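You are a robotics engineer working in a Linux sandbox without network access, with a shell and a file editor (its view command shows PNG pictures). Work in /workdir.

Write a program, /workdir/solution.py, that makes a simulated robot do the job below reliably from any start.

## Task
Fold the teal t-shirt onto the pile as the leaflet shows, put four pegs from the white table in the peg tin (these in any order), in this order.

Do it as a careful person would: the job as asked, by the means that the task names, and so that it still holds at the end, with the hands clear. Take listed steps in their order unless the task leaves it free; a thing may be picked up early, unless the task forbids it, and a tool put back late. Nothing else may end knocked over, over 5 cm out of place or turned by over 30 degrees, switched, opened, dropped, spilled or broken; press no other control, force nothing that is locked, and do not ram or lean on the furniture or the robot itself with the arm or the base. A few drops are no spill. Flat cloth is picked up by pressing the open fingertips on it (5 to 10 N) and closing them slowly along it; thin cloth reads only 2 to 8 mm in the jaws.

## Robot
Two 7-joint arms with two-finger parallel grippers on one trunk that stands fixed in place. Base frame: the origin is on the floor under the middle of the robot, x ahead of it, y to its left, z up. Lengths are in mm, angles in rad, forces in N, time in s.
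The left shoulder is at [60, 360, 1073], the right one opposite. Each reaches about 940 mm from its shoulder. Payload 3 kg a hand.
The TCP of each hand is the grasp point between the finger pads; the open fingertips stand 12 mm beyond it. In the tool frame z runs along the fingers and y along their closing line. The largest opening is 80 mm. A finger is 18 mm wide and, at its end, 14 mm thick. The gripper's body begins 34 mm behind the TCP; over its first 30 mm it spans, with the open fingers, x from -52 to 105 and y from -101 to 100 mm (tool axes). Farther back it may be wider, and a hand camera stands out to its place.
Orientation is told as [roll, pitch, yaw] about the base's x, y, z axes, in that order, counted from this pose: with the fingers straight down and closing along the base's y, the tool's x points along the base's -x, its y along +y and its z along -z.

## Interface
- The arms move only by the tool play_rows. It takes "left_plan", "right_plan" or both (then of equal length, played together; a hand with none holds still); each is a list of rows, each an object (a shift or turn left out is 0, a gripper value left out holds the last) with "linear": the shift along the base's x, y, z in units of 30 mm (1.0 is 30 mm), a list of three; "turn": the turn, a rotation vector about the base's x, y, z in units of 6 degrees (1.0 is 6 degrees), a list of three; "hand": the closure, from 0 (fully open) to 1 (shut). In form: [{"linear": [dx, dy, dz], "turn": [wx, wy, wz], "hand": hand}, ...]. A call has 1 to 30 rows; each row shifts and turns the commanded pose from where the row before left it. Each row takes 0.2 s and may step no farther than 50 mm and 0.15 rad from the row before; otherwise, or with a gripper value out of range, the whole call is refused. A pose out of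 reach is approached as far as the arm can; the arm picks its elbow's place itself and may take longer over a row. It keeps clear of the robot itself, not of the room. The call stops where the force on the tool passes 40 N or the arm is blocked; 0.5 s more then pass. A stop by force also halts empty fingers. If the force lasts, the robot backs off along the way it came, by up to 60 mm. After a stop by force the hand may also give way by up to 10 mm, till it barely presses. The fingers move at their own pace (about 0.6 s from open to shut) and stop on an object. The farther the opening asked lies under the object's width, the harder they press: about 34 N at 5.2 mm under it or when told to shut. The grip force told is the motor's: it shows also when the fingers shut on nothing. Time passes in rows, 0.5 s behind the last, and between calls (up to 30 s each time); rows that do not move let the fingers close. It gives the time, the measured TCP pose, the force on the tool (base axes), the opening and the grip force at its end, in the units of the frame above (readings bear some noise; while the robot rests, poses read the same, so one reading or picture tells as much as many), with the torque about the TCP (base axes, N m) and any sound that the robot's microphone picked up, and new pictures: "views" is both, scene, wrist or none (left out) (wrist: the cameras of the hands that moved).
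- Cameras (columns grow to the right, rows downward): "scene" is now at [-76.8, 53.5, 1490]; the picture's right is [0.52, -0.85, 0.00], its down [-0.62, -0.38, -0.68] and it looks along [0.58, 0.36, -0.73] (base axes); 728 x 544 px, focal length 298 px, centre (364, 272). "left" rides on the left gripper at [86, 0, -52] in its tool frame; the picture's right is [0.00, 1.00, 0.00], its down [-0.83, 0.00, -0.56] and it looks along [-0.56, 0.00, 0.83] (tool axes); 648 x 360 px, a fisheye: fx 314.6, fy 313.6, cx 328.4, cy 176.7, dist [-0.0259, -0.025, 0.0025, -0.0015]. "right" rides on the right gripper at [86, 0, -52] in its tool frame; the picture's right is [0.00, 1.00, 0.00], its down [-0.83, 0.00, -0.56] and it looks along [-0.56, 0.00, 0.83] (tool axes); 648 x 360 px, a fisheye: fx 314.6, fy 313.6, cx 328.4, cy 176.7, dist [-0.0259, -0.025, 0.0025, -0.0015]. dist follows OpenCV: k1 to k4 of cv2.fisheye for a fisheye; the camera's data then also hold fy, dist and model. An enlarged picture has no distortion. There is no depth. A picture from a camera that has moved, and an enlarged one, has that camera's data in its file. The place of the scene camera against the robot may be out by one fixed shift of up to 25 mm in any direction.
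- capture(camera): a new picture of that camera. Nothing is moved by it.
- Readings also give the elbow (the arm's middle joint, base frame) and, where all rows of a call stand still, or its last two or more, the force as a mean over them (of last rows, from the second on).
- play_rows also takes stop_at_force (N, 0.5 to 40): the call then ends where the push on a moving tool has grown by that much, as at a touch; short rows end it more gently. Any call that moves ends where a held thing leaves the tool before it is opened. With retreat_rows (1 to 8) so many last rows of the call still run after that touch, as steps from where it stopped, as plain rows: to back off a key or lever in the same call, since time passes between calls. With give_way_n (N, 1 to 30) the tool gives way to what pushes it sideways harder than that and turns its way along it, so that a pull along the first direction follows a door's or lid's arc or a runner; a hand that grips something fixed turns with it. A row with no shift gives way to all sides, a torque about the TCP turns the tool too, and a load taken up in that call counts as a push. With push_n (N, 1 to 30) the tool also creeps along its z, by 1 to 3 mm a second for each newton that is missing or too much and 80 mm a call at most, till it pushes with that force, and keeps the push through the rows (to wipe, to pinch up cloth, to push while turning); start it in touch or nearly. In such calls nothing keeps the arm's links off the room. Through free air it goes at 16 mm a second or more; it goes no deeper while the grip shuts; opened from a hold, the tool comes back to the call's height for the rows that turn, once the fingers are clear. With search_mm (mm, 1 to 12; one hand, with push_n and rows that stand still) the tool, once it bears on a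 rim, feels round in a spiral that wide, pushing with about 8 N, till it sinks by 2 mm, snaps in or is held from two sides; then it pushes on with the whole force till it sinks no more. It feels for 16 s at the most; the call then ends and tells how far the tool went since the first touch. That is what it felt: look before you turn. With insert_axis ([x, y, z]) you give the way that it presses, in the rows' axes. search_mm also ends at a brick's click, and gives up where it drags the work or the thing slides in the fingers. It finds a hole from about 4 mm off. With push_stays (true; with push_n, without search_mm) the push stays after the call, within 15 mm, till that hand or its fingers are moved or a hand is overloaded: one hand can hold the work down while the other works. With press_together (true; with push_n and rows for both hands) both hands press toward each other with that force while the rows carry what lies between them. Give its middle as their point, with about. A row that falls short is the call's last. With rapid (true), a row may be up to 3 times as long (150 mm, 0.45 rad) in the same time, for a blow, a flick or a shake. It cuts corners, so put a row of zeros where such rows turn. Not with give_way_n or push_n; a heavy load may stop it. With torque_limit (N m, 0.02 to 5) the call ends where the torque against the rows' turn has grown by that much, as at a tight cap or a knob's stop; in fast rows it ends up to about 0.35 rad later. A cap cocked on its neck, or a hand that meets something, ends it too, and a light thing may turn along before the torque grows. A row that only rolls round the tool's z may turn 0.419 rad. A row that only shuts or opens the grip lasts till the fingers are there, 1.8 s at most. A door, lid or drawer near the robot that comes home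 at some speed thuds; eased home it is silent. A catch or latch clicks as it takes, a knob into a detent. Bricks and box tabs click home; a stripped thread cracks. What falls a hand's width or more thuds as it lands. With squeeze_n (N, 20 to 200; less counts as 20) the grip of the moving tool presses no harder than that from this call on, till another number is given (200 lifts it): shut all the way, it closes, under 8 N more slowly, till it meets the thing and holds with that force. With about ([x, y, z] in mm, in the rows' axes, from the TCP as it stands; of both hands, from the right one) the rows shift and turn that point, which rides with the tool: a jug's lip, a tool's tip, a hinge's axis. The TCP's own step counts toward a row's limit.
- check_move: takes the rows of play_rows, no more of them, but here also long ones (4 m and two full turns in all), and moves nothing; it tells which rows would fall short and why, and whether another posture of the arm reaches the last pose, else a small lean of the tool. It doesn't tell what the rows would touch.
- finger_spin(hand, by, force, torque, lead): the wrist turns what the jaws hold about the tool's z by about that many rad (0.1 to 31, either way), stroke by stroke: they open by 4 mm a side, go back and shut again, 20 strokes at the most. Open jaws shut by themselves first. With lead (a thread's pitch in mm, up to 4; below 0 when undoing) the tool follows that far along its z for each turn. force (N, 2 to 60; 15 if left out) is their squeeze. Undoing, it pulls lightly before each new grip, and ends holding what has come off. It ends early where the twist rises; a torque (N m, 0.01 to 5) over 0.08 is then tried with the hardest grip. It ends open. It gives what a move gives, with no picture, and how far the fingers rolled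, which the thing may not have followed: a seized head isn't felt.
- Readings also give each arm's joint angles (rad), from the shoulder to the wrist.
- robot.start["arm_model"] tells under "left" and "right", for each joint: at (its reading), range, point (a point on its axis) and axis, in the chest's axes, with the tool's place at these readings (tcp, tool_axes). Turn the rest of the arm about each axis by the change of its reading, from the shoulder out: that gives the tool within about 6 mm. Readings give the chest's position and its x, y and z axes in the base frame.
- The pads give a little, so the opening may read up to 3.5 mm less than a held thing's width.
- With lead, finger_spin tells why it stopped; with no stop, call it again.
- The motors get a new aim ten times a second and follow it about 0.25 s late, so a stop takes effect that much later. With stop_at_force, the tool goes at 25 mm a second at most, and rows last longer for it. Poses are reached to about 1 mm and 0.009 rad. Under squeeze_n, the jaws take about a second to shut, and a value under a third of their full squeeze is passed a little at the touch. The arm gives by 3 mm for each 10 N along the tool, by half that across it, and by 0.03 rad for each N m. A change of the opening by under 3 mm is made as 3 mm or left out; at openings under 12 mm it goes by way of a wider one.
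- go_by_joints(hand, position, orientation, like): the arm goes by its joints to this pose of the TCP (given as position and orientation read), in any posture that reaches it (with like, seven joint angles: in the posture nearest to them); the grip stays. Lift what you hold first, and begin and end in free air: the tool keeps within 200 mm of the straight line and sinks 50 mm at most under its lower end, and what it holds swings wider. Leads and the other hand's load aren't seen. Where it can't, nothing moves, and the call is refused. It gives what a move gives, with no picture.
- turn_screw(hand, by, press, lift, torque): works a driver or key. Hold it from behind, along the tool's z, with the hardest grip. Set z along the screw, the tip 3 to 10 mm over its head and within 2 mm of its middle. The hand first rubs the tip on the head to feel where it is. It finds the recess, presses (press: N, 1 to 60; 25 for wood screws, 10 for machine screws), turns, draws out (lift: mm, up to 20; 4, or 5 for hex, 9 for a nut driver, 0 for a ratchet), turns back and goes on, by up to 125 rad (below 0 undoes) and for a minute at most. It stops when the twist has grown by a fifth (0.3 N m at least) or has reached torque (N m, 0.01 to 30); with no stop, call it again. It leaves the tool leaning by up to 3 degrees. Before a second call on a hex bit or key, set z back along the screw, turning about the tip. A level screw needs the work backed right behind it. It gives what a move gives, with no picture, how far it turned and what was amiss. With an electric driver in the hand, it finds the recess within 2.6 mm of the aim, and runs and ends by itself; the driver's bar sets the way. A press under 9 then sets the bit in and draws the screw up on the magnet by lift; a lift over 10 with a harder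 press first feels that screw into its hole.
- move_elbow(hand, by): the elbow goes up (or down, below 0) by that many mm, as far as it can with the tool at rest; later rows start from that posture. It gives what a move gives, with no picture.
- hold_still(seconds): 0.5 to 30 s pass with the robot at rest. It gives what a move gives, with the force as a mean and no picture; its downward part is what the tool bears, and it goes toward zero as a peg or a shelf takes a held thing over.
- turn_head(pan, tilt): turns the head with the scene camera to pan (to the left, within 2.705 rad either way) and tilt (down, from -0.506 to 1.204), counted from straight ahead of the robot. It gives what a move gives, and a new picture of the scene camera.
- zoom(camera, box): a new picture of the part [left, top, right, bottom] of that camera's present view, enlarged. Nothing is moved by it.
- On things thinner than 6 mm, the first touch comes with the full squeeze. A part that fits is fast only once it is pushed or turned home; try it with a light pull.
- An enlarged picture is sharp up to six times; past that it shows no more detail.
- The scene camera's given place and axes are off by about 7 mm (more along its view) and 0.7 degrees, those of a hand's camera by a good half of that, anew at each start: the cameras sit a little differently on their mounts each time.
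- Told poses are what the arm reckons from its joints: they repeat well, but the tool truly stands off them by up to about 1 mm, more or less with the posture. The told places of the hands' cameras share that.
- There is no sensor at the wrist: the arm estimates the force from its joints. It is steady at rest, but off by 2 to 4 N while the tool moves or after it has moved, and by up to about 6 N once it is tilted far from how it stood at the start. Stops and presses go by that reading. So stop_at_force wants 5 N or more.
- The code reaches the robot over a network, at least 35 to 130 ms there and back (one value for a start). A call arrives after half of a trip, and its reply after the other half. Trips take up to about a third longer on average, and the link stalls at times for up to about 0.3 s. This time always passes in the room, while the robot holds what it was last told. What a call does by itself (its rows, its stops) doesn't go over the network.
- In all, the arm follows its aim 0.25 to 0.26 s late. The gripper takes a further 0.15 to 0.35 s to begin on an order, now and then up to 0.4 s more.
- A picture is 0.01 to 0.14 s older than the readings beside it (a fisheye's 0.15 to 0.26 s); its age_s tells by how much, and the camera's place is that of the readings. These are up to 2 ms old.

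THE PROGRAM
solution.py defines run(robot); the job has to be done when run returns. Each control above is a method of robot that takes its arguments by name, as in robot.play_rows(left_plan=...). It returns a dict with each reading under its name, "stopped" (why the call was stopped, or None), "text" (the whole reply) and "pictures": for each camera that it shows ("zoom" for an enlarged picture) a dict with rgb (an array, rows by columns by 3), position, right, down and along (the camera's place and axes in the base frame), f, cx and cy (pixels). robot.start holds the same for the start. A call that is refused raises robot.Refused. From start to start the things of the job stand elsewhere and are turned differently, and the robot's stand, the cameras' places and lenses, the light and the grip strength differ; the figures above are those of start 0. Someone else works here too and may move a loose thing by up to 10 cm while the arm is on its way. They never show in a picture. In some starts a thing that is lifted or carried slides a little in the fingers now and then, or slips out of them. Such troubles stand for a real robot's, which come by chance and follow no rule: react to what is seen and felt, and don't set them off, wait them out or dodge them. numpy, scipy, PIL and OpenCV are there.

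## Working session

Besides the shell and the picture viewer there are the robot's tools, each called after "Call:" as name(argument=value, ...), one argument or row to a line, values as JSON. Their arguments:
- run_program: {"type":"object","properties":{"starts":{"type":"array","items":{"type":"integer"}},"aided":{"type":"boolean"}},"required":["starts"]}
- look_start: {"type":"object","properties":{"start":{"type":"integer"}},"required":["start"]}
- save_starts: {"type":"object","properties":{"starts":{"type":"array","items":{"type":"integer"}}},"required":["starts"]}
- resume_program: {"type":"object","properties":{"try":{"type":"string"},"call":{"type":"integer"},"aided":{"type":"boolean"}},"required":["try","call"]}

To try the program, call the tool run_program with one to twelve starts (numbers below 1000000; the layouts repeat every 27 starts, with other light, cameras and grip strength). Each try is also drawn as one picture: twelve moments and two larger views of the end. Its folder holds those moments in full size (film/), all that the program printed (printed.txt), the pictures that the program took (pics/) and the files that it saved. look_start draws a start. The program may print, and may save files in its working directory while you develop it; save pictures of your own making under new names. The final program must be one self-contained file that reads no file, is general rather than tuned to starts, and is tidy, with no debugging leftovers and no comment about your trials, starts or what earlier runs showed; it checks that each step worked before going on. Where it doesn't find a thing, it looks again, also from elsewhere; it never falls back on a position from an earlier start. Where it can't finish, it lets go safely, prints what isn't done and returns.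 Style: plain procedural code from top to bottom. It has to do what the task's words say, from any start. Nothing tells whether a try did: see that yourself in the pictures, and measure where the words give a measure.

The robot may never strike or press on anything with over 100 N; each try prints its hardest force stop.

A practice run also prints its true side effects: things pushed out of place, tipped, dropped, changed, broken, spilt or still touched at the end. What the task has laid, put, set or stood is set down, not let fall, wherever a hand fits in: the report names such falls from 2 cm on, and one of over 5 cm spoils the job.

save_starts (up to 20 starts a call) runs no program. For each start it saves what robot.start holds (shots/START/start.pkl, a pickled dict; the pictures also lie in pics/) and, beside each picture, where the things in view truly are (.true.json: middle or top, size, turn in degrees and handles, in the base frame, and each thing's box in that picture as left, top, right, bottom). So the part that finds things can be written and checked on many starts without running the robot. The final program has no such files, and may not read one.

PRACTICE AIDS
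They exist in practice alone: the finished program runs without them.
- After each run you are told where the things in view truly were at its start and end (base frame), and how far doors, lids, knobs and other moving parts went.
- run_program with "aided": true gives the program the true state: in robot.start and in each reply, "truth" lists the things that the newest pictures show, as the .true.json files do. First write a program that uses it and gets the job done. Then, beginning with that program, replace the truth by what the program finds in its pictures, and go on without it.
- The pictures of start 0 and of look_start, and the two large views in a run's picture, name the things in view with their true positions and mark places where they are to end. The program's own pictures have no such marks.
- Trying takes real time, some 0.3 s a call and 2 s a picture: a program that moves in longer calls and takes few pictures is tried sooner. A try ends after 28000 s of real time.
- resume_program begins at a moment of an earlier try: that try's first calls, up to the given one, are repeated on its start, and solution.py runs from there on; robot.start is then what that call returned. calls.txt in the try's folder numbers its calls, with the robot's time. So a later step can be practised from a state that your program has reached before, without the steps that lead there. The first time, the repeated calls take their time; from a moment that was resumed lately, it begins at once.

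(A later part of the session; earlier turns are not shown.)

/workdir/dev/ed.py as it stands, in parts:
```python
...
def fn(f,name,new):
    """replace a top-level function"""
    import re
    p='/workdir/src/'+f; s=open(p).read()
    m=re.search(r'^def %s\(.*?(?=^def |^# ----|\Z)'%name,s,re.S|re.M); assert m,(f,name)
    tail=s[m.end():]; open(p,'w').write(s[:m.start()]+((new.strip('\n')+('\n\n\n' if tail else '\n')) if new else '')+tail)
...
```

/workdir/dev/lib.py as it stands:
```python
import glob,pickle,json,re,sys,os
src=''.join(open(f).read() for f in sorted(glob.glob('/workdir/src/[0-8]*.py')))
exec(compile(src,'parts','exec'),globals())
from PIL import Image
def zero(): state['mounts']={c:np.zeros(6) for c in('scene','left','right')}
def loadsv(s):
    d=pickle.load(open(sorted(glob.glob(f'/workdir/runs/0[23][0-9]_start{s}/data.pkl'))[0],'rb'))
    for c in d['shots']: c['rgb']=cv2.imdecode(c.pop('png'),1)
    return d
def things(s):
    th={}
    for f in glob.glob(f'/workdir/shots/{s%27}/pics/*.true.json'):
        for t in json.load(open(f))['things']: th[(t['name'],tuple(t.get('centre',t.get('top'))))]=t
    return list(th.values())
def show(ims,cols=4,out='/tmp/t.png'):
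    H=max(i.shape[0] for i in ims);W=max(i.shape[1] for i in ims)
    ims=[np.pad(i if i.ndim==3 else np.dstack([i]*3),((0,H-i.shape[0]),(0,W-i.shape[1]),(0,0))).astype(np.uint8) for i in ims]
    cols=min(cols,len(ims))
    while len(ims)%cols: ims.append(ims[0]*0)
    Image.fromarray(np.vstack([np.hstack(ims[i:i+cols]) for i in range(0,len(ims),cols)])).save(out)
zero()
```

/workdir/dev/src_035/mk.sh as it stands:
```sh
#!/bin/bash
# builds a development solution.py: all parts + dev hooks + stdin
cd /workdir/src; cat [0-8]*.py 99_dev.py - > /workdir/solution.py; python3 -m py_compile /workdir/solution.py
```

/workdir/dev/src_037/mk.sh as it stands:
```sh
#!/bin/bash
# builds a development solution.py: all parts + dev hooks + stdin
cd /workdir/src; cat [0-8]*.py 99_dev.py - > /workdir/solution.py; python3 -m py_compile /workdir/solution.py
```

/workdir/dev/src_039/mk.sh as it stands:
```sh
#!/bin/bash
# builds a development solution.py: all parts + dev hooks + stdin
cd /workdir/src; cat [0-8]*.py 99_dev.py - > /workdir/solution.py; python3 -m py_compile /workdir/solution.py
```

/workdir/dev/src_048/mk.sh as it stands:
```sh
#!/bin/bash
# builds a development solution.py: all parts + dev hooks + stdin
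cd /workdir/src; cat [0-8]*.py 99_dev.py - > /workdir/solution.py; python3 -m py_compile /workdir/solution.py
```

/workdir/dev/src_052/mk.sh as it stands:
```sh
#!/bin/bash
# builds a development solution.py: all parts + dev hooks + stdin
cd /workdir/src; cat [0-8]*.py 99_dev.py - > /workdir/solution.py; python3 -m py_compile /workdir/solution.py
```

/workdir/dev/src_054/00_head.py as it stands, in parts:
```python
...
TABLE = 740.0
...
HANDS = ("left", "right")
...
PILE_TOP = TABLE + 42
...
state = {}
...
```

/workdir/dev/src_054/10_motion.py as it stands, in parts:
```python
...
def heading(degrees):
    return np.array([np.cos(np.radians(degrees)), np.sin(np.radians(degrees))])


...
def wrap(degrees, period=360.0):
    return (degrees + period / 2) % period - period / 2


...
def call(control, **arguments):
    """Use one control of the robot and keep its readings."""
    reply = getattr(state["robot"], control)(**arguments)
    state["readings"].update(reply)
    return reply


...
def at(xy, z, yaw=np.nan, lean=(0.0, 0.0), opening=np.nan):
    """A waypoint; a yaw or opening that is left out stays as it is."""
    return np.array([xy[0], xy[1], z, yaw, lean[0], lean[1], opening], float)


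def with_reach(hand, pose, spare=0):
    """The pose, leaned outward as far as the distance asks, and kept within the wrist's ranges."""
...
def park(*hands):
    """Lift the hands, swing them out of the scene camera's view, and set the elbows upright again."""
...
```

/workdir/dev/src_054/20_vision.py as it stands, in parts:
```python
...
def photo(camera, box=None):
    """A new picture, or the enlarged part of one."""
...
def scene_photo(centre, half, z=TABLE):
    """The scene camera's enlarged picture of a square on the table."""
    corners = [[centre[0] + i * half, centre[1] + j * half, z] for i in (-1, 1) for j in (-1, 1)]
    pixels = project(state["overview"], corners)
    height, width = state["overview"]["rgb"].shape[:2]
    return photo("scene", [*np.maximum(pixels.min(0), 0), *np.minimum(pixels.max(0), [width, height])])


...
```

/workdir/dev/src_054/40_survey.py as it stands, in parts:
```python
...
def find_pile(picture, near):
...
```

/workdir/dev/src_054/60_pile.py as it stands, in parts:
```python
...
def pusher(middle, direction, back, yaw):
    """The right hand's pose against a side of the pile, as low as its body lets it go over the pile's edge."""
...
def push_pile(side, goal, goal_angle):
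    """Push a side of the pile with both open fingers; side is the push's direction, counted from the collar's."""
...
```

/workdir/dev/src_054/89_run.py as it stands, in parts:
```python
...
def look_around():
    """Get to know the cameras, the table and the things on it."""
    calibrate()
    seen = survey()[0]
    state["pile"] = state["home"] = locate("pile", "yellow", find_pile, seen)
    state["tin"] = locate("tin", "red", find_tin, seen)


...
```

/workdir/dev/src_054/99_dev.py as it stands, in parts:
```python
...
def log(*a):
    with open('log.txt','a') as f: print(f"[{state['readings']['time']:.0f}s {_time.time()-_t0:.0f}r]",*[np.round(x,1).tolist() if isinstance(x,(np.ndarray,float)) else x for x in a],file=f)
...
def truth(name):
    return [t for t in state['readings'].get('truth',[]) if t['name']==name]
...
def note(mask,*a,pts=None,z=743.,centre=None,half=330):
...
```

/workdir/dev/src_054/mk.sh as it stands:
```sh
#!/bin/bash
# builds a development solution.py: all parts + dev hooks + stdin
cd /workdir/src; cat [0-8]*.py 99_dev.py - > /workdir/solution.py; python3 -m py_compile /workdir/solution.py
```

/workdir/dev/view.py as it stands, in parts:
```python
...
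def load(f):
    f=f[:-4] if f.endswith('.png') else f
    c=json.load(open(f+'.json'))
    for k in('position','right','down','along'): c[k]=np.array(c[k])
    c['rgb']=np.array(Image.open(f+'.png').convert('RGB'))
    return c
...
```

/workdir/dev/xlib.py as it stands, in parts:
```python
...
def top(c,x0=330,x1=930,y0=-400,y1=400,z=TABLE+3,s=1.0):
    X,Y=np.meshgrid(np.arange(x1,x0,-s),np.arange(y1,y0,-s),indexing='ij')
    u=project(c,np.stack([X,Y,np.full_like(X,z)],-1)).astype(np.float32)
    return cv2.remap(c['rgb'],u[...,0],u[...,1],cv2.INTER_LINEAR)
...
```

```bash
cd /workdir; diff dev/src_052/60_pile.py src/60_pile.py; for d in runs/05[1-4]*; do echo $d; grep -B4 "PILE 0 " $d/log.txt | grep -v PILE | awk 'NR%5==2 || NR%5==1' | cut -c1-110; done | head -120
```

```text
7,9c7,9
<     pose = with_reach("right", at(middle - back * heading(direction), TABLE + 17 - 2 * state["loaded"], yaw, lean, 80))
<     cos, sin = heading(max(0.0, -pose[4:6] @ heading(direction)))
<     pose[2] = max(pose[2], PILE_TOP + 3 - 34 * cos + 52 * sin)
---
>     pose = with_reach("right", at(middle - back * heading(direction), TABLE + 17, yaw, lean, 80), 8)
>     cos, sin = heading(pose[4:6] @ heading(direction))
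>     pose[2] = np.clip(PILE_TOP + 3 + 20 * state["loaded"] - 34 * cos - 52 * sin, TABLE + 17, TABLE + 29)
runs/051_start27
runs/051_start28
runs/051_start32
[682s 2703r] #403 r [371, -372, 755, -3, 14, -1] F[-0.4, -0.1, 1.3] o80.0 g0.0 J[-1.6, -0.8, 2.1, 2.8, 2.1, 0.
[684s 2712r] #404 r [406, -373, 755, -4, 15, -1] F[0.3, 0.2, 0.0] o80.0 g0.0 J[-1.7, -0.8, 2.1, 2.7, 2.1, 0.6,
[699s 2736r] #410 r [380, -379, 755, 0, 14, 1] F[0.3, 0.3, 1.5] o80.0 g0.0 J[-1.7, -0.7, 2.1, 2.8, 2.1, 0.6, -
[703s 2777r] #411 r [553, -355, 755, -16, 19, -5] F[-1.5, -0.1, -1.0] o80.0 g0.1 J[-2.0, -0.9, 2.3, 2.3, 1.8, 
runs/051_start33
[1787s 6762r] #1000 r [455, -273, 756, 9, 0, 0] F[0.2, -0.9, 0.7] o80.0 g0.0 
[1789s 6764r] #1001 r [490, -265, 758, 7, 0, 0] F[1.4, -0.7, -0.7] o80.0 g0.1 
[1890s 7037r] #1045 r [480, -433, 755, -14, 19, -5] F[-1.3, -0.9, 1.8] o79.9 g0.1 
[1891s 7038r] #1046 r [485, -433, 755, -14, 19, -5] F[3.1, -1.1, 0.6] o80.0 g0.1 stopped in row 3 (right hand)
[1902s 7050r] #1051 r [479, -432, 755, -14, 20, -5] F[2.2, -1.8, 0.0] o80.0 g0.0 
[1903s 7051r] #1052 r [498, -436, 754, -14, 19, -5] F[0.6, -0.3, 0.2] o80.0 g0.3 stopped in row 4 (right hand)
[1914s 7063r] #1057 r [480, -433, 755, -14, 19, -5] F[0.4, 0.0, -1.1] o80.0 g0.0 
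[1915s 7064r] #1058 r [492, -436, 755, -14, 19, -5] F[-0.4, -0.7, -0.4] o80.0 g0.1 stopped in row 3 (right han
[1926s 7074r] #1063 r [479, -432, 755, -14, 20, -5] F[-0.7, -0.8, 6.4] o79.9 g0.0 
[1928s 7079r] #1064 r [504, -439, 755, -14, 19, -5] F[-1.3, -1.0, 0.0] o79.9 g0.0 stopped in row 5 (right hand
[1939s 7093r] #1069 r [481, -434, 755, -14, 19, -5] F[-0.1, -1.7, 0.6] o80.0 g0.1 J[0.4, 0.7, -0.7, 2.6, -0.8,
[1941s 7098r] #1070 r [506, -439, 755, -14, 19, -5] F[-1.6, -0.2, 0.4] o80.0 g0.0 J[0.4, 0.7, -0.7, 2.6, -0.8,
[1953s 7113r] #1075 r [480, -433, 754, -14, 19, -5] F[1.7, -1.1, 3.6] o79.8 g0.1 
[1954s 7114r] #1076 r [489, -435, 754, -14, 19, -5] F[0.0, -1.7, -0.2] o79.9 g0.0 stopped in row 3 (right hand
[1966s 7128r] #1082 r [481, -432, 755, -14, 19, -5] F[1.1, -2.5, 1.3] o79.8 g0.0 
[1967s 7129r] #1083 r [495, -436, 755, -14, 20, -5] F[-0.9, -0.2, 0.7] o80.0 g0.6 stopped in row 4 (right hand
[1978s 7141r] #1088 r [481, -433, 755, -14, 19, -5] F[1.3, -1.7, 0.3] o80.0 g0.0 
[1980s 7147r] #1089 r [513, -442, 755, -13, 19, -5] F[1.0, -3.3, 0.6] o79.9 g0.0 stopped in row 5 (right hand)
[1991s 7160r] #1094 r [486, -442, 756, -11, 20, -4] F[1.6, -1.7, 1.0] o80.0 g0.0 
[1992s 7162r] #1095 r [495, -444, 755, -11, 20, -4] F[1.0, -1.4, -0.2] o80.0 g0.0 stopped in row 3 (right hand
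runs/051_start37
[467s 1856r] #272 r [408, -440, 755, 4, 17, 2] F[-0.2, -2.1, 3.9] o79.7 g0.0 
[472s 1927r] #273 r [600, -382, 755, -4, 20, -1] F[-1.0, -2.1, 0.3] o79.7 g0.1 
runs/051_start38
[510s 1933r] #298 r [538, -591, 755, 27, 18, 9] F[-1.9, -1.9, -0.2] o80.1 g0.1 
[512s 1955r] #299 r [602, -549, 755, 27, 18, 9] F[-3.0, -2.8, 0.6] o80.1 g0.2 
runs/051_start39
[663s 2810r] #371 r [484, -199, 756, 21, 0, 0] F[0.0, 1.7, -1.4] o79.4 g0.1 
[666s 2815r] #372 r [543, -152, 758, 15, 0, 0] F[-1.4, 0.6, 0.8] o79.4 g0.2 
[800s 3278r] #430 r [588, -298, 757, -16, 0, 0] F[0.3, -1.8, 1.0] o80.0 g0.1 
[802s 3282r] #431 r [657, -301, 757, -21, 0, 0] F[-1.0, 0.2, -0.6] o80.0 g0.0 
[2402s 8420r] #1309 r [610, -412, 757, 87, 0, 0] F[1.2, -0.1, -0.5] o80.0 g0.0 
[2406s 8424r] #1310 r [617, -276, 757, 74, 0, 0] F[1.0, -2.7, -0.8] o80.0 g0.1 
[2432s 8440r] #1321 r [491, -136, 756, -7, 0, 0] F[-0.6, -1.0, -2.0] o80.0 g0.1 
[2434s 8441r] #1322 r [530, -151, 757, -5, 0, 0] F[-1.2, 0.1, -1.5] o80.0 g0.1 
[2537s 8665r] #1365 r [517, -291, 755, -17, 19, -6] F[-1.0, 1.7, 1.5] o79.7 g0.0 
[2541s 8691r] #1366 r [632, -290, 755, -25, 18, -9] F[0.6, 0.3, 0.2] o79.7 g0.1 stopped in row 18 (right hand)
runs/051_start44
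[1326s 4771r] #734 r [454, -561, 755, 12, 20, 4] F[1.6, -0.5, 1.0] o80.1 g0.1 J[-1.3, 0.7, 0.9, 2.5, 1.2, -0.3
[1329s 4781r] #735 r [506, -553, 755, 13, 19, 4] F[0.4, -1.1, 0.1] o80.1 g0.0 stopped in row 8 (right hand): t
runs/051_start47
runs/051_start50
runs/051_start51
[446s 1978r] #265 r [446, -278, 757, -1, 0, 0] F[-0.2, 0.4, 1.4] o80.1 g0.1 
[449s 1983r] #266 r [532, -279, 757, 6, 0, 0] F[-0.6, -0.2, -0.6] o80.1 g0.1 
[1345s 5400r] #768 r [444, -299, 755, 7, 19, 2] F[-2.3, -1.0, 1.5] o79.8 g0.2 J[0.7, 0.6, -0.6, 2.8, -0.6, -0.
[1346s 5400r] #769 r [455, -297, 755, 7, 19, 2] F[-1.6, -0.5, -0.7] o79.8 g0.0 J[0.7, 0.6, -0.6, 2.7, -0.6, -0
[1361s 5410r] #775 r [445, -299, 755, 7, 19, 2] F[-5.6, -0.8, 6.1] o79.8 g0.0 J[0.7, 0.6, -0.7, 2.8, -0.6, -0.
[1363s 5411r] #776 r [460, -297, 755, 7, 19, 2] F[-1.5, -0.8, -0.2] o79.8 g0.1 J[0.7, 0.6, -0.6, 2.7, -0.6, -0
[1378s 5420r] #782 r [445, -298, 755, 7, 19, 3] F[-2.6, -0.4, 2.2] o79.8 g0.0 J[-1.6, -0.9, 2.2, 2.6, 2.2, 0.6
[1378s 5421r] #783 r [455, -298, 755, 7, 20, 2] F[-2.1, -0.4, -0.1] o79.8 g0.1 J[-1.6, -0.9, 2.2, 2.6, 2.1, 0.
[1393s 5431r] #789 r [445, -299, 755, 7, 19, 2] F[-0.3, -0.8, 0.5] o79.8 g0.1 J[-1.6, -0.8, 2.2, 2.6, 2.1, 0.6
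[1396s 5445r] #790 r [527, -287, 755, 9, 20, 3] F[-5.0, -0.2, -0.9] o79.8 g0.1 J[-1.7, -0.9, 2.2, 2.4, 2.0, 0.
runs/051_start53
runs/052_start33
runs/053_start33
runs/054_start55
[476s 1662r] #267 r [412, -360, 763, 5, 9, 1] F[0.9, -1.2, 2.0] o79.8 g0.0 
[480s 1695r] #268 r [518, -331, 757, -3, 16, -1] F[-1.1, -1.3, 1.6] o79.8 g0.1 
runs/054_start56
[716s 2658r] #396 r [390, -344, 757, -19, 0, 0] F[1.5, -1.0, -1.0] o79.6 g0.0 
[722s 2665r] #397 r [604, -351, 757, -28, 0, 0] F[1.1, 0.0, 1.1] o79.6 g0.0 stopped in row 26 (right hand): th
[745s 2684r] #408 r [601, -322, 757, -29, 0, 0] F[0.8, -0.7, 0.5] o79.6 g0.0 
[748s 2688r] #409 r [678, -353, 757, -32, 0, 0] F[0.7, 0.2, 2.1] o79.6 g0.0 
[1305s 4521r] #707 r [369, -343, 764, -15, 6, -6] F[0.1, -1.4, 1.4] o79.8 g0.0 J[-2.6, -0.3, 2.7, 3.0, -0.0, -
[1307s 4537r] #708 r [447, -350, 762, -18, 11, -7] F[0.2, -1.3, 0.8] o79.8 g0.0 J[-2.6, -0.4, 2.7, 2.8, -0.1, 
[1320s 4550r] #714 r [415, -354, 762, -15, 9, -5] F[0.0, 0.8, 2.1] o79.8 g0.1 
[1323s 4574r] #715 r [536, -356, 759, -22, 17, -8] F[1.0, -1.0, 1.4] o79.8 g0.1 stopped in row 15 (right hand)
[1349s 4610r] #727 r [508, -338, 758, -15, 16, -5] F[0.7, -1.0, 0.6] o79.8 g0.1 J[0.7, 0.6, -0.8, 2.5, -1.3, -
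[1353s 4649r] #728 r [672, -356, 757, -29, 17, -10] F[-0.9, -0.7, 0.8] o80.0 g0.4 
runs/054_start57
[521s 1814r] #314 r [402, -278, 757, 1, 0, 0] F[2.7, -1.1, 1.7] o79.6 g0.1 
[524s 1817r] #315 r [439, -278, 757, -1, 0, 0] F[0.0, -0.4, 0.4] o79.6 g0.0 
[619s 2087r] #357 r [404, -362, 762, -19, 8, -6] F[1.5, -1.0, 3.5] o79.8 g0.1 
[622s 2112r] #358 r [516, -398, 758, -16, 16, -5] F[-1.2, -0.3, 1.9] o79.8 g0.1 
runs/054_start60
[1027s 3374r] #588 r [454, -272, 757, 9, 0, 0] F[1.3, 0.7, 2.2] o79.4 g0.1 
[1029s 3376r] #589 r [490, -265, 757, 7, 0, 0] F[0.1, -1.0, 1.4] o79.4 g0.3 
[1132s 3700r] #633 r [494, -471, 757, -1, 16, 1] F[-0.7, 1.3, 1.0] o79.4 g0.1 
[1134s 3712r] #634 r [573, -470, 758, -3, 20, -1] F[-0.6, -0.8, 1.9] o79.4 g0.0 
runs/054_start62
runs/054_start63
[633s 2033r] #360 r [356, -332, 756, 5, 0, 0] F[-0.6, -1.6, 1.6] o79.8 g0.1 
[635s 2035r] #361 r [399, -325, 758, 2, 0, 0] F[-1.7, -1.5, 1.9] o79.8 g0.8 
[756s 2374r] #411 r [396, -418, 764, -15, 7, -3] F[0.0, -0.4, 1.8] o80.1 g0.1 
[758s 2384r] #412 r [444, -431, 764, -17, 11, -4] F[-0.4, -1.5, 2.6] o80.1 g0.0 stopped in row 7 (right hand):
[769s 2396r] #417 r [407, -425, 764, -13, 8, -2] F[0.6, 2.6, 3.5] o80.1 g0.1 
[771s 2407r] #418 r [459, -436, 763, -15, 12, -4] F[-0.4, -1.9, -0.1] o80.1 g0.0 stopped in row 8 (right hand)
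[783s 2419r] #424 r [422, -431, 762, -11, 9, -2] F[-0.5, -2.5, 0.7] o80.1 g0.0 
[785s 2430r] #425 r [472, -440, 763, -13, 13, -3] F[-2.7, -0.2, -1.6] o80.1 g0.0 stopped in row 8 (right hand)
[796s 2441r] #430 r [436, -436, 761, -9, 11, -1] F[-1.0, 0.9, 2.4] o80.1 g0.1 
[797s 2451r] #431 r [486, -446, 762, -11, 14, -3] F[-1.2, 0.3, 3.5] o80.1 g0.0 stopped in row 7 (right hand): 
[828s 2490r] #444 r [452, -491, 760, -6, 13, 0] F[1.1, -0.3, 0.5] o80.1 g0.1 
[832s 2520r] #445 r [611, -479, 757, -19, 19, -6] F[-1.5, 0.5, 2.9] o80.1 g0.0 
runs/054_start66
runs/054_start68
[451s 1589r] #258 r [427, -397, 761, 10, 10, 4] F[0.9, -0.7, 1.2] o79.7 g0.0 J[-0.7, 0.5, 0.8, 2.7, 1.1, -0.3,
[457s 1659r] #259 r [652, -323, 758, 2, 20, 1] F[0.4, -1.8, 2.5] o79.7 g0.1 
runs/054_start73
[484s 1694r] #280 r [368, -247, 762, -12, 10, -8] F[-0.9, 0.8, 1.2] o80.0 g0.1 J[-2.0, -0.4, 2.5, 2.9, -0.1, -
[486s 1715r] #281 r [442, -246, 759, -15, 14, -7] F[-0.4, 0.0, -0.3] o80.0 g0.0 J[-2.2, -0.5, 2.6, 2.8, -0.1, 
[498s 1730r] #286 r [409, -253, 761, -12, 12, -6] F[-2.4, 0.0, -0.5] o80.0 g0.1 J[-2.2, -0.4, 2.6, 2.8, -0.2, 
[505s 1794r] #287 r [642, -219, 756, -31, 17, -11] F[-2.3, -0.1, 0.2] o80.0 g0.0 J[-2.4, -0.7, 2.7, 2.1, -0.1,
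runs/054_start76
[654s 2129r] #371 r [471, -360, 757, -11, 0, 0] F[-0.2, 1.3, 0.4] o79.6 g0.1 
[657s 2133r] #372 r [551, -369, 758, -8, 0, 0] F[-0.3, 1.1, -0.3] o79.6 g0.1 
[1222s 3594r] #678 r [445, -379, 762, -3, 11, 0] F[-0.4, 1.5, 0.8] o80.0 g0.1 
[1226s 3622r] #679 r [545, -369, 757, -8, 18, -3] F[-1.4, 0.7, 1.3] o80.0 g0.1 
runs/054_start77
runs/054_start79
[485s 1788r] #303 r [313, -421, 757, 9, 0, 0] F[0.5, -0.9, 2.8] o80.0 g0.1 J[-1.4, -1.3, 2.0, 2.9, 2.0, 1.3, -
[488s 1790r] #304 r [350, -414, 757, 7, 0, 0] F[-1.4, -0.3, 1.1] o80.0 g0.1 J[-1.5, -1.4, 2.0, 2.8, 1.9, 1.3, 
```

```bash
cd /workdir/dev; cat > /tmp/e.py <<'EOF'
from ed import *
fn('60_pile.py','pusher','''def pusher(middle, direction, back, yaw):
    """The right hand's pose against a side of the pile, with its body just clear of the pile's top."""
    lean = 20 * state["loaded"] * heading(direction)
    pose = with_reach("right", at(middle - back * heading(direction), TABLE + 17, yaw, lean, 80), 8)
    cos, sin = heading(min(0, pose[4:6] @ heading(direction)))
    pose[2] = max(TABLE + 17 + 19 * state["loaded"], PILE_TOP + 3 + 25 * state["loaded"] - 34 * cos - 52 * sin)
    return pose
''')
EOF
PYTHONPATH=. python3 /tmp/e.py; cat ed.py; sed -n 1,14p ../src/60_pile.py
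cat > /tmp/x7.py <<'EOF'
def setup(robot): pass
def run(robot):
    state.update(robot=robot,readings=dict(robot.start),opening=dict.fromkeys(HANDS,80.0),loaded=False,mounts={c:np.zeros(6) for c in('scene',*HANDS)})
    park(*HANDS)
    state["overview"] = dict(call("turn_head", pan=0.0, tilt=0.78)["pictures"]["scene"], camera="scene")
    def tr(tag):
        scene_photo([640,-400],260); T=[t for n in('yellow','red') for t in truth('folded %s t-shirt'%n)]
        log('PILE',tag,[(t['centre'],t['yaw']) for t in T])
        y=T[0]; state['pile']=dict(middle=np.array(y['centre'][:2]),angle=wrap(y['yaw']+90,180))
    tr('start')
    home=dict(state['pile'])
    push_pile(180,np.array([540.,home['middle'][1]+30]),5); tr('180')
    state['loaded']=True
    push_pile(270,state['pile']['middle']+[0,-110],0); tr('270')
    push_pile(0,state['pile']['middle']+[150,0],home['angle']); tr('0')
    push_pile(90,state['pile']['middle']+[0,80],home['angle']); tr('90')
EOF
cd ../src; ./mk.sh < /tmp/x7.py; grep -l '"folded red' ../shots/*/pics/000_scene.true.json | head -3; python3 - <<'EOF'
import json,glob
for s in range(27):
    for f in glob.glob(f'/workdir/shots/{s}/**/*scene*.true.json',recursive=True)[:1]:
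        d=json.load(open(f)); d=d if isinstance(d,list) else d.get('things',d)
        print(s,[(t['centre'],t['yaw']) for t in d if t['name'].startswith('folded')])
EOF
```

```text
def sub(f,a,b,n=1):
    p='/workdir/src/'+f; s=open(p).read(); assert s.count(a)>=1,(f,a); open(p,'w').write(s.replace(a,b) if n==0 else s.replace(a,b,n))
def fn(f,name,new):
    """replace a top-level function"""
    import re
    p='/workdir/src/'+f; s=open(p).read()
    m=re.search(r'^def %s\(.*?(?=^def |^# ----|\Z)'%name,s,re.S|re.M); assert m,(f,name)
    tail=s[m.end():]; open(p,'w').write(s[:m.start()]+((new.strip('\n')+('\n\n\n' if tail else '\n')) if new else '')+tail)
def add(f,new):
    p='/workdir/src/'+f; s=open(p).read().rstrip('\n'); open(p,'w').write(s+'\n\n\n'+new.strip('\n')+'\n')

# ---------------------------------------------------------------- sliding the pile

def pusher(middle, direction, back, yaw):
    """The right hand's pose against a side of the pile, with its body just clear of the pile's top."""
    lean = 20 * state["loaded"] * heading(direction)
    pose = with_reach("right", at(middle - back * heading(direction), TABLE + 17, yaw, lean, 80), 8)
    cos, sin = heading(min(0, pose[4:6] @ heading(direction)))
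    pose[2] = max(TABLE + 17 + 19 * state["loaded"], PILE_TOP + 3 + 25 * state["loaded"] - 34 * cos - 52 * sin)
    return pose


def push_pile(side, goal, goal_angle):
    """Push a side of the pile with both open fingers; side is the push's direction, counted from the collar's."""
../shots/1/pics/000_scene.true.json
../shots/10/pics/000_scene.true.json
../shots/12/pics/000_scene.true.json
0 []
1 [([645.0, -339.0, 771.0], -101.0), ([641.0, -351.0, 750.0], -103.0)]
2 [([782.0, -418.0, 771.0], -122.0), ([775.0, -420.0, 750.0], -125.0)]
3 [([640.0, -432.0, 771.0], -106.0), ([635.0, -440.0, 750.0], -109.0)]
4 [([620.0, -441.0, 771.0], -90.0), ([619.0, -451.0, 750.0], -93.0)]
5 [([677.0, -390.0, 771.0], -112.0), ([671.0, -393.0, 750.0], -114.0)]
6 []
7 [([665.0, -319.0, 771.0], -76.0), ([667.0, -321.0, 750.0], -78.0)]
8 []
9 [([731.0, -520.0, 771.0], -115.0), ([725.0, -522.0, 750.0], -118.0)]
10 [([728.0, -390.0, 771.0], -95.0), ([726.0, -403.0, 750.0], -97.0)]
11 [([713.0, -487.0, 771.0], -63.0)]
12 [([767.0, -345.0, 771.0], -117.0), ([761.0, -347.0, 750.0], -119.0)]
13 [([619.0, -372.0, 771.0], -82.0), ([621.0, -375.0, 750.0], -85.0)]
14 [([776.0, -316.0, 771.0], -89.0), ([775.0, -324.0, 750.0], -91.0)]
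15 [([579.0, -279.0, 771.0], -113.0), ([573.0, -281.0, 750.0], -116.0)]
16 [([667.0, -464.0, 771.0], -63.0), ([669.0, -475.0, 750.0], -66.0)]
17 []
18 [([736.0, -319.0, 771.0], -95.0), ([734.0, -332.0, 750.0], -98.0)]
19 [([750.0, -284.0, 771.0], -120.0), ([743.0, -286.0, 750.0], -123.0)]
20 [([591.0, -275.0, 771.0], -95.0), ([588.0, -287.0, 750.0], -97.0)]
21 [([597.0, -376.0, 771.0], -97.0), ([595.0, -390.0, 750.0], -100.0)]
22 [([673.0, -387.0, 771.0], -99.0), ([670.0, -401.0, 750.0], -102.0)]
23 [([753.0, -537.0, 771.0], -82.0), ([755.0, -540.0, 750.0], -84.0)]
24 [([653.0, -265.0, 771.0], -81.0), ([655.0, -267.0, 750.0], -83.0)]
25 [([542.0, -676.0, 771.0], -92.0), ([541.0, -686.0, 750.0], -95.0)]
26 [([631.0, -333.0, 771.0], -63.0), ([633.0, -344.0, 750.0], -66.0)]
```

Call:
run_program(
  starts=[1,10,2,9],
  aided=true,
)

```text
start 1: the program crashed; ended at 8 s after 5 calls; force stops 0; side effects: none; picture: runs/055_start1/film.png
truly, at the start (base frame, mm): teal t-shirt middle [620.0, 13.0, 763.0], its own corners (two of the hem, then the upper outer ends) [[590.0, 12.0, 750.0], [579.0, -6.0, 741.0], [659.0, -44.0, 741.0], [537.0, 77.0, 741.0]], the middle of its top edge [673.0, 47.0, 742.0], 22% lying open; peg middle [526.0, 206.0, 748.0], turned -7.0 degrees; peg tin inside top [945.0, 468.0, 744.0], turned -127.0 degrees; peg middle [642.0, 486.0, 748.0], turned 3.0 degrees; peg middle [484.0, -655.0, 748.0], turned 176.0 degrees; peg middle [587.0, -147.0, 748.0], turned -152.0 degrees; folded yellow t-shirt middle [645.0, -339.0, 771.0], turned -101.0 degrees; folded red t-shirt middle [641.0, -351.0, 750.0], turned -103.0 degrees
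truly, at the end (base frame, mm): teal t-shirt middle [620.0, 13.0, 763.0], its own corners (two of the hem, then the upper outer ends) [[590.0, 12.0, 750.0], [579.0, -6.0, 741.0], [659.0, -44.0, 741.0], [537.0, 77.0, 741.0]], the middle of its top edge [673.0, 47.0, 742.0], 22% lying open; peg middle [526.0, 206.0, 748.0], turned -7.0 degrees; peg tin inside top [945.0, 468.0, 744.0], turned -127.0 degrees; peg middle [642.0, 486.0, 748.0], turned 3.0 degrees; peg middle [484.0, -655.0, 748.0], turned 176.0 degrees; peg middle [587.0, -147.0, 748.0], turned -152.0 degrees
Traceback (most recent call last):
  File "solution.py", line 1583, in run
    tr('start')
    ~~^^^^^^^^^
  File "solution.py", line 1582, in tr
    y=T[0]; state['pile']=dict(middle=np.array(y['centre'][:2]),angle=wrap(y['yaw']+90,180))
      ~^^^
IndexError: list index out of range

start 10: the program crashed; ended at 9 s after 5 calls; force stops 0; side effects: none; picture: runs/055_start10/film.png
truly, at the start (base frame, mm): teal t-shirt middle [620.0, 13.0, 763.0], its own corners (two of the hem, then the upper outer ends) [[590.0, 12.0, 750.0], [579.0, -6.0, 741.0], [659.0, -44.0, 741.0], [537.0, 77.0, 741.0]], the middle of its top edge [673.0, 47.0, 742.0], 22% lying open; peg middle [498.0, -87.0, 748.0], turned 31.0 degrees; peg tin inside top [807.0, 218.0, 744.0], turned -4.0 degrees; peg middle [480.0, 295.0, 748.0], turned -29.0 degrees; peg middle [654.0, -150.0, 748.0], turned -174.0 degrees; peg middle [669.0, 159.0, 748.0], turned -167.0 degrees; folded yellow t-shirt middle [728.0, -390.0, 771.0], turned -95.0 degrees; folded red t-shirt middle [726.0, -403.0, 750.0], turned -97.0 degrees; peg tin middle [807.0, 218.0, 762.0], turned -4.0 degrees
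truly, at the end (base frame, mm): teal t-shirt middle [620.0, 13.0, 763.0], its own corners (two of the hem, then the upper outer ends) [[590.0, 12.0, 750.0], [579.0, -6.0, 741.0], [659.0, -44.0, 741.0], [537.0, 77.0, 741.0]], the middle of its top edge [673.0, 47.0, 742.0], 22% lying open; peg middle [498.0, -87.0, 748.0], turned 31.0 degrees; peg tin inside top [807.0, 218.0, 744.0], turned -4.0 degrees; peg middle [480.0, 295.0, 748.0], turned -29.0 degrees; peg middle [654.0, -150.0, 748.0], turned -174.0 degrees; peg middle [669.0, 159.0, 748.0], turned -167.0 degrees
Traceback (most recent call last):
  File "solution.py", line 1583, in run
    tr('start')
    ~~^^^^^^^^^
  File "solution.py", line 1582, in tr
    y=T[0]; state['pile']=dict(middle=np.array(y['centre'][:2]),angle=wrap(y['yaw']+90,180))
      ~^^^
IndexError: list index out of range

start 2: the program crashed; ended at 7 s after 5 calls; force stops 0; side effects: none; picture: runs/055_start2/film.png
truly, at the start (base frame, mm): teal t-shirt middle [666.0, -84.0, 763.0], its own corners (two of the hem, then the upper outer ends) [[637.0, -75.0, 751.0], [620.0, -88.0, 741.0], [681.0, -152.0, 741.0], [612.0, 5.0, 741.0]], the middle of its top edge [727.0, -72.0, 742.0], 23% lying open; peg middle [529.0, -646.0, 748.0], turned 30.0 degrees; peg tin inside top [806.0, 178.0, 744.0], turned -22.0 degrees; peg middle [752.0, -691.0, 748.0], turned 36.0 degrees; peg middle [540.0, 223.0, 748.0], turned -169.0 degrees; peg middle [609.0, 521.0, 748.0], turned -126.0 degrees; peg tin middle [806.0, 178.0, 762.0], turned -22.0 degrees; folded yellow t-shirt middle [782.0, -418.0, 771.0], turned -122.0 degrees; folded red t-shirt middle [775.0, -420.0, 750.0], turned -125.0 degrees
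truly, at the end (base frame, mm): teal t-shirt middle [666.0, -84.0, 763.0], its own corners (two of the hem, then the upper outer ends) [[637.0, -75.0, 751.0], [620.0, -88.0, 741.0], [681.0, -152.0, 741.0], [612.0, 5.0, 741.0]], the middle of its top edge [727.0, -72.0, 742.0], 23% lying open; peg middle [529.0, -646.0, 748.0], turned 30.0 degrees; peg tin inside top [806.0, 178.0, 744.0], turned -22.0 degrees; peg middle [752.0, -691.0, 748.0], turned 36.0 degrees; peg middle [540.0, 223.0, 748.0], turned -169.0 degrees; peg middle [609.0, 521.0, 748.0], turned -126.0 degrees
Traceback (most recent call last):
  File "solution.py", line 1583, in run
    tr('start')
    ~~^^^^^^^^^
  File "solution.py", line 1582, in tr
    y=T[0]; state['pile']=dict(middle=np.array(y['centre'][:2]),angle=wrap(y['yaw']+90,180))
      ~^^^
IndexError: list index out of range

start 9: the program crashed; ended at 7 s after 5 calls; force stops 0; side effects: none; picture: runs/055_start9/film.png
truly, at the start (base frame, mm): teal t-shirt middle [611.0, -169.0, 763.0], its own corners (two of the hem, then the upper outer ends) [[581.0, -172.0, 751.0], [571.0, -192.0, 741.0], [654.0, -223.0, 741.0], [523.0, -112.0, 741.0]], the middle of its top edge [661.0, -131.0, 742.0], 22% lying open; peg middle [547.0, 198.0, 748.0], turned 180.0 degrees; peg tin inside top [517.0, 355.0, 744.0], turned -172.0 degrees; peg middle [595.0, -326.0, 748.0], turned 176.0 degrees; peg middle [485.0, -524.0, 748.0], turned 94.0 degrees; peg middle [526.0, -2.0, 748.0], turned -145.0 degrees; folded yellow t-shirt middle [731.0, -520.0, 771.0], turned -115.0 degrees; folded red t-shirt middle [725.0, -522.0, 750.0], turned -118.0 degrees; peg tin middle [517.0, 355.0, 762.0], turned -172.0 degrees
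truly, at the end (base frame, mm): teal t-shirt middle [611.0, -169.0, 763.0], its own corners (two of the hem, then the upper outer ends) [[581.0, -172.0, 751.0], [571.0, -192.0, 741.0], [654.0, -223.0, 741.0], [523.0, -112.0, 741.0]], the middle of its top edge [661.0, -131.0, 742.0], 22% lying open; peg middle [547.0, 198.0, 748.0], turned 180.0 degrees; peg tin inside top [517.0, 355.0, 744.0], turned -172.0 degrees; peg middle [595.0, -326.0, 748.0], turned 176.0 degrees; peg middle [485.0, -524.0, 748.0], turned 94.0 degrees; peg middle [526.0, -2.0, 748.0], turned -145.0 degrees; peg tin middle [517.0, 355.0, 762.0], turned -172.0 degrees
Traceback (most recent call last):
  File "solution.py", line 1583, in run
    tr('start')
    ~~^^^^^^^^^
  File "solution.py", line 1582, in tr
    y=T[0]; state['pile']=dict(middle=np.array(y['centre'][:2]),angle=wrap(y['yaw']+90,180))
      ~^^^
IndexError: list index out of range
```

```bash
cd /workdir/src; cat 20_vision.py | sed -n 1,74p; cat ../runs/055_start1/log.txt; ls ../runs/055_start1/pics
```

```text
# ---------------------------------------------------------------- pictures

def corrected(picture):
    """A picture's camera place and axes, with the error found for its mount taken out."""
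    error = state["mounts"][picture["camera"]]
    axes = np.array([picture["right"], picture["down"], picture["along"]]).T
    return picture["position"] + axes @ error[:3], axes @ Rotation.from_rotvec(error[3:] / 1000).as_matrix()


def project(picture, points):
    """The pixels at which a picture shows these points."""
    place, axes = corrected(picture)
    x, y, z = np.moveaxis((np.asarray(points, float) - place) @ axes, -1, 0)
    if picture.get("model") == "fisheye":
        radius = np.hypot(x, y) + 1e-9
        angle = np.arctan2(radius, z)
        scale = angle * np.polyval([*picture["dist"][::-1], 1], angle ** 2) / radius
    else:
        scale = 1 / np.maximum(z, 1.0)
    return np.stack([picture["cx"] + picture["f"] * scale * x,
                     picture["cy"] + picture.get("fy", picture["f"]) * scale * y], -1) - 0.5


def photo(camera, box=None):
    """A new picture, or the enlarged part of one."""
    if box is None:
        picture = call("capture", camera=camera)["pictures"][camera]
    else:
        picture = call("zoom", camera=camera, box=[int(v) for v in box])["pictures"]["zoom"]
    return dict(picture, camera=camera)


def scene_photo(centre, half, z=TABLE):
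    """The scene camera's enlarged picture of a square on the table."""
    corners = [[centre[0] + i * half, centre[1] + j * half, z] for i in (-1, 1) for j in (-1, 1)]
    pixels = project(state["overview"], corners)
    height, width = state["overview"]["rgb"].shape[:2]
    return photo("scene", [*np.maximum(pixels.min(0), 0), *np.minimum(pixels.max(0), [width, height])])


def viewpoint(xy, z, yaw):
    """The pose that puts a hand's camera at a place, with a view from straight below it on toward the yaw."""
    pose = at(xy, z, yaw, -12 * heading(yaw))
    pose[:3] -= turn_of(pose).apply(WRIST_CAMERA)
    return pose


def views_from_above():
    """Pictures of the table from the hands' cameras, for what the scene camera does not show."""
    pictures = []
    for y in (220, 560):
        move({hand: [raised(hand, 1100), viewpoint([edge_at(y * SIDE[hand]) + 60, y * SIDE[hand]], 1200, 0)] for hand in HANDS})
        pictures += [photo(hand) for hand in HANDS]
    park(*HANDS)
    return pictures


def grid(centre, half, step):
    """The x and y of a square map seen from above, with the robot at the bottom."""
    offsets = np.arange(half, -half - step / 2, -step)
    return np.stack(np.meshgrid(centre[0] + offsets, centre[1] + offsets, indexing="ij"), -1)


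def lifted(xy, z):
    xy = np.asarray(xy, float)
    return np.concatenate([xy, np.broadcast_to(z, xy.shape[:-1])[..., None]], -1)


def top_view(picture, xy, z):
    """The picture's colours at these places of a level plane; black where it does not show them."""
    pixels = project(picture, lifted(xy, z)).astype(np.float32)
    return cv2.remap(picture["rgb"], pixels[..., 0], pixels[..., 1], cv2.INTER_LINEAR)

[4s 2r] #1 l [390, 599, 1100, 0, 0, 0] F[-0.7, -1.5, 1.4] o80.1 g0.0 r [391, -599, 1100, 0, 0, 0] F[-0.5, 0.9, -1.1] o80.1 g0.0 
[8s 7r] PILE start []
000_left.json
000_left.png
000_right.json
000_right.png
000_scene.json
000_scene.png
005_scene.json
005_scene.png
006_zoom.json
006_zoom.png
```

```bash
cd /workdir/src; cat > /tmp/x7.py <<'EOF'
def setup(robot): pass
def run(robot):
    state.update(robot=robot,readings=dict(robot.start),opening=dict.fromkeys(HANDS,80.0),white={},steps=[],loaded=False,mounts={c:np.zeros(6) for c in('scene',*HANDS)})
    log('PILE start',[(t['centre'],t['yaw']) for n in('yellow','red') for t in truth('folded %s t-shirt'%n)])
    look_around()
    state['hem']=np.array([700.,0])
    def tr(tag):
        m=state['pile']['middle']
        state['pile']=find_pile(scene_photo(m,330),m) or state['pile']; m=state['pile']['middle']
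        T=[(t['centre'],t['yaw']) for n in('yellow','red') for t in truth('folded %s t-shirt'%n)]
        scene_photo(m,170,770); note(np.zeros(1,bool),0,tag,centre=m,half=170,z=770.)
        T2=[(t['centre'],t['yaw']) for n in('yellow','red') for t in truth('folded %s t-shirt'%n)]
        photo('scene')
        log('PILE',tag,m,state['pile']['angle'],T or T2 or [(t['centre'],t['yaw']) for n in('yellow','red') for t in truth('folded %s t-shirt'%n)])
    tr('start')
    home=dict(state['pile'])
    push_pile(180,np.array([560.,home['middle'][1]+30]),5); tr('180')
    state['loaded']=True
    push_pile(270,state['pile']['middle']+[0,-110],0); tr('270')
    push_pile(0,state['pile']['middle']+[150,0],home['angle']); tr('0')
    push_pile(90,state['pile']['middle']+[0,80],home['angle']); tr('90')
EOF
./mk.sh < /tmp/x7.py
```

```text
(no output)
```

Call:
run_program(
  starts=[1,10,2,8],
  aided=true,
)

```text
start 1: the program ran to its end; ended at 91 s after 67 calls; force stops 1, the hardest at 40 N; side effects: child pile was pushed out of place; child pile was pushed out of place; picture: runs/056_start1/film.png
truly, at the start (base frame, mm): teal t-shirt middle [620.0, 13.0, 763.0], its own corners (two of the hem, then the upper outer ends) [[590.0, 12.0, 750.0], [579.0, -6.0, 741.0], [659.0, -44.0, 741.0], [537.0, 77.0, 741.0]], the middle of its top edge [673.0, 47.0, 742.0], 22% lying open; peg middle [526.0, 206.0, 748.0], turned -7.0 degrees; peg tin inside top [945.0, 468.0, 744.0], turned -127.0 degrees; peg middle [642.0, 486.0, 748.0], turned 3.0 degrees; peg middle [484.0, -655.0, 748.0], turned 176.0 degrees; peg middle [587.0, -147.0, 748.0], turned -152.0 degrees; folded yellow t-shirt middle [645.0, -339.0, 771.0], turned -101.0 degrees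; folded red t-shirt middle [641.0, -351.0, 750.0], turned -103.0 degrees
truly, at the end (base frame, mm): teal t-shirt middle [620.0, 13.0, 763.0], its own corners (two of the hem, then the upper outer ends) [[590.0, 12.0, 750.0], [579.0, -6.0, 741.0], [659.0, -44.0, 741.0], [537.0, 77.0, 741.0]], the middle of its top edge [673.0, 47.0, 742.0], 22% lying open; peg middle [526.0, 206.0, 748.0], turned -7.0 degrees; peg tin inside top [945.0, 468.0, 744.0], turned -127.0 degrees; peg middle [642.0, 486.0, 748.0], turned 3.0 degrees; peg middle [484.0, -655.0, 748.0], turned 176.0 degrees; peg middle [587.0, -147.0, 748.0], turned -152.0 degrees

start 10: the program ran to its end; ended at 100 s after 67 calls; force stops 1, the hardest at 40 N; side effects: child pile was pushed out of place; child pile was pushed out of place; picture: runs/056_start10/film.png
truly, at the start (base frame, mm): teal t-shirt middle [620.0, 13.0, 763.0], its own corners (two of the hem, then the upper outer ends) [[590.0, 12.0, 750.0], [579.0, -6.0, 741.0], [659.0, -44.0, 741.0], [537.0, 77.0, 741.0]], the middle of its top edge [673.0, 47.0, 742.0], 22% lying open; peg middle [498.0, -87.0, 748.0], turned 31.0 degrees; peg tin inside top [807.0, 218.0, 744.0], turned -4.0 degrees; peg middle [480.0, 295.0, 748.0], turned -29.0 degrees; peg middle [654.0, -150.0, 748.0], turned -174.0 degrees; peg middle [669.0, 159.0, 748.0], turned -167.0 degrees; folded yellow t-shirt middle [728.0, -390.0, 771.0], turned -95.0 degrees; folded red t-shirt middle [726.0, -403.0, 750.0], turned -97.0 degrees; peg tin middle [807.0, 218.0, 762.0], turned -4.0 degrees
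truly, at the end (base frame, mm): teal t-shirt middle [620.0, 13.0, 763.0], its own corners (two of the hem, then the upper outer ends) [[590.0, 12.0, 750.0], [579.0, -6.0, 741.0], [659.0, -44.0, 741.0], [537.0, 77.0, 741.0]], the middle of its top edge [673.0, 47.0, 742.0], 22% lying open; peg middle [498.0, -87.0, 748.0], turned 31.0 degrees; peg tin inside top [807.0, 218.0, 744.0], turned -4.0 degrees; peg middle [480.0, 295.0, 748.0], turned -29.0 degrees; peg middle [654.0, -150.0, 748.0], turned -174.0 degrees; peg middle [669.0, 159.0, 748.0], turned -167.0 degrees; folded red t-shirt middle [570.0, -401.0, 750.0], turned -88.0 degrees; folded yellow t-shirt middle [631.0, -412.0, 771.0], turned -93.0 degrees

start 2: the program ran to its end; ended at 90 s after 65 calls; force stops 0; side effects: child pile was pushed out of place; picture: runs/056_start2/film.png
truly, at the start (base frame, mm): teal t-shirt middle [666.0, -84.0, 763.0], its own corners (two of the hem, then the upper outer ends) [[637.0, -75.0, 751.0], [620.0, -88.0, 741.0], [681.0, -152.0, 741.0], [612.0, 5.0, 741.0]], the middle of its top edge [727.0, -72.0, 742.0], 23% lying open; peg middle [529.0, -646.0, 748.0], turned 30.0 degrees; peg tin inside top [806.0, 178.0, 744.0], turned -22.0 degrees; peg middle [752.0, -691.0, 748.0], turned 36.0 degrees; peg middle [540.0, 223.0, 748.0], turned -169.0 degrees; peg middle [609.0, 521.0, 748.0], turned -126.0 degrees; peg tin middle [806.0, 178.0, 762.0], turned -22.0 degrees; folded yellow t-shirt middle [782.0, -418.0, 771.0], turned -122.0 degrees; folded red t-shirt middle [775.0, -420.0, 750.0], turned -125.0 degrees
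truly, at the end (base frame, mm): teal t-shirt middle [666.0, -84.0, 763.0], its own corners (two of the hem, then the upper outer ends) [[637.0, -75.0, 751.0], [620.0, -88.0, 741.0], [681.0, -152.0, 741.0], [612.0, 5.0, 741.0]], the middle of its top edge [727.0, -72.0, 742.0], 23% lying open; peg middle [529.0, -646.0, 748.0], turned 30.0 degrees; peg tin inside top [806.0, 178.0, 744.0], turned -22.0 degrees; peg middle [752.0, -691.0, 748.0], turned 36.0 degrees; peg middle [540.0, 223.0, 748.0], turned -169.0 degrees; peg middle [609.0, 521.0, 748.0], turned -126.0 degrees; folded yellow t-shirt middle [575.0, -358.0, 771.0], turned -96.0 degrees

start 8: the program ran to its end; ended at 93 s after 65 calls; force stops 1, the hardest at 40 N; side effects: child pile was pushed out of place; picture: runs/056_start8/film.png
truly, at the start (base frame, mm): teal t-shirt middle [664.0, -200.0, 763.0], its own corners (two of the hem, then the upper outer ends) [[634.0, -201.0, 751.0], [623.0, -220.0, 741.0], [704.0, -257.0, 741.0], [581.0, -137.0, 741.0]], the middle of its top edge [717.0, -166.0, 742.0], 22% lying open; peg middle [699.0, 354.0, 748.0], turned 60.0 degrees; peg tin inside top [794.0, 183.0, 744.0], turned -6.0 degrees; peg middle [765.0, -46.0, 748.0], turned 65.0 degrees; peg middle [536.0, -392.0, 748.0], turned -94.0 degrees; peg middle [503.0, -676.0, 748.0], turned -70.0 degrees; peg tin middle [794.0, 183.0, 762.0], turned -6.0 degrees
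truly, at the end (base frame, mm): teal t-shirt middle [664.0, -200.0, 763.0], its own corners (two of the hem, then the upper outer ends) [[634.0, -201.0, 751.0], [623.0, -220.0, 741.0], [704.0, -257.0, 741.0], [581.0, -137.0, 741.0]], the middle of its top edge [717.0, -166.0, 742.0], 22% lying open; peg middle [699.0, 354.0, 748.0], turned 60.0 degrees; peg tin inside top [794.0, 183.0, 744.0], turned -6.0 degrees; peg middle [765.0, -46.0, 748.0], turned 65.0 degrees; peg middle [526.0, -387.0, 748.0], turned -119.0 degrees; peg middle [503.0, -676.0, 748.0], turned -70.0 degrees; folded yellow t-shirt middle [591.0, -465.0, 771.0], turned -111.0 degrees; folded red t-shirt middle [623.0, -468.0, 750.0], turned -119.0 degrees
```

```bash
cd /workdir; for d in runs/056*; do echo $d; grep -E "PILE|limit" $d/log.txt | cut -c1-200; done; cd dev; python3 notes.py '056_start1,056_start10,056_start2,056_start8' 300 '1,45' 5
```

```text
runs/056_start1
[0s 0r] PILE start [([645.0, -339.0, 771.0], -101.0), ([641.0, -351.0, 750.0], -103.0)]
[21s 38r] PILE start [643.4, -339.8] -10.0 []
[38s 52r] PILE 180 [554.1, -320.7] 1.0 []
[59s 71r] PILE 270 [552.3, -427.6] -3.0 [([554.0, -425.0, 771.0], -93.0)]
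[69s 81r] #53 r [572, -405, 776, -9, 19, -3] F[-0.6, 0.1, -0.2] o80.1 g0.1 stopped in row 24 (right hand): the force on the tool passed its limit at 40 N (the readings are from after th
[76s 89r] PILE 0 [552.3, -427.6] -3.0 []
[91s 100r] PILE 90 [552.3, -427.6] -3.0 []
runs/056_start10
[0s 0r] PILE start [([728.0, -390.0, 771.0], -95.0), ([726.0, -403.0, 750.0], -97.0)]
[23s 36r] PILE start [728.8, -391.5] -4.0 []
[48s 57r] PILE 180 [562.6, -377.6] 6.0 [([557.0, -373.0, 771.0], -84.0), ([568.0, -377.0, 750.0], -87.0)]
[69s 75r] PILE 270 [557.0, -484.5] -3.0 [([558.0, -483.0, 771.0], -93.0), ([569.0, -402.0, 750.0], -88.0)]
[78s 83r] #53 r [506, -477, 774, -4, 17, 0] F[-0.6, -2.6, 1.0] o80.1 g0.1 stopped in row 15 (right hand): the force on the tool passed its limit at 40 N (the readings are from after th
[85s 89r] PILE 0 [628.4, -489.3] -3.0 [([630.0, -488.0, 771.0], -93.0), ([570.0, -401.0, 750.0], -88.0)]
[100s 103r] PILE 90 [631.4, -414.0] -2.0 [([631.0, -412.0, 771.0], -93.0), ([570.0, -401.0, 750.0], -88.0)]
runs/056_start2
[0s 0r] PILE start [([782.0, -418.0, 771.0], -122.0), ([775.0, -420.0, 750.0], -125.0)]
[23s 36r] PILE start [782.3, -418.2] -32.0 []
[46s 63r] PILE 180 [782.3, -418.2] -32.0 [([575.0, -358.0, 771.0], -96.0)]
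[63s 76r] PILE 270 [782.3, -418.2] -32.0 [([575.0, -358.0, 771.0], -96.0)]
[74s 87r] PILE 0 [782.3, -418.2] -32.0 [([575.0, -358.0, 771.0], -96.0)]
[90s 98r] PILE 90 [782.3, -418.2] -32.0 [([575.0, -358.0, 771.0], -96.0)]
runs/056_start8
[0s 0r] PILE start []
[24s 37r] PILE start [780.3, -539.6] -28.0 []
[40s 50r] #36 r [721, -509, 772, 173, 1, 1] F[-1.4, -0.8, 1.7] o79.8 g0.1 stopped in row 27 (right hand): the force on the tool passed its limit at 40 N (the readings are from after th
[47s 57r] PILE 180 [780.3, -539.6] -28.0 [([592.0, -465.0, 771.0], -111.0), ([624.0, -468.0, 750.0], -119.0)]
[67s 73r] PILE 270 [780.3, -539.6] -28.0 [([592.0, -465.0, 771.0], -111.0), ([624.0, -468.0, 750.0], -119.0)]
[77s 83r] PILE 0 [780.3, -539.6] -28.0 [([591.0, -465.0, 771.0], -111.0), ([623.0, -468.0, 750.0], -119.0)]
[92s 94r] PILE 90 [780.3, -539.6] -28.0 [([591.0, -465.0, 771.0], -111.0), ([623.0, -468.0, 750.0], -119.0)]
```

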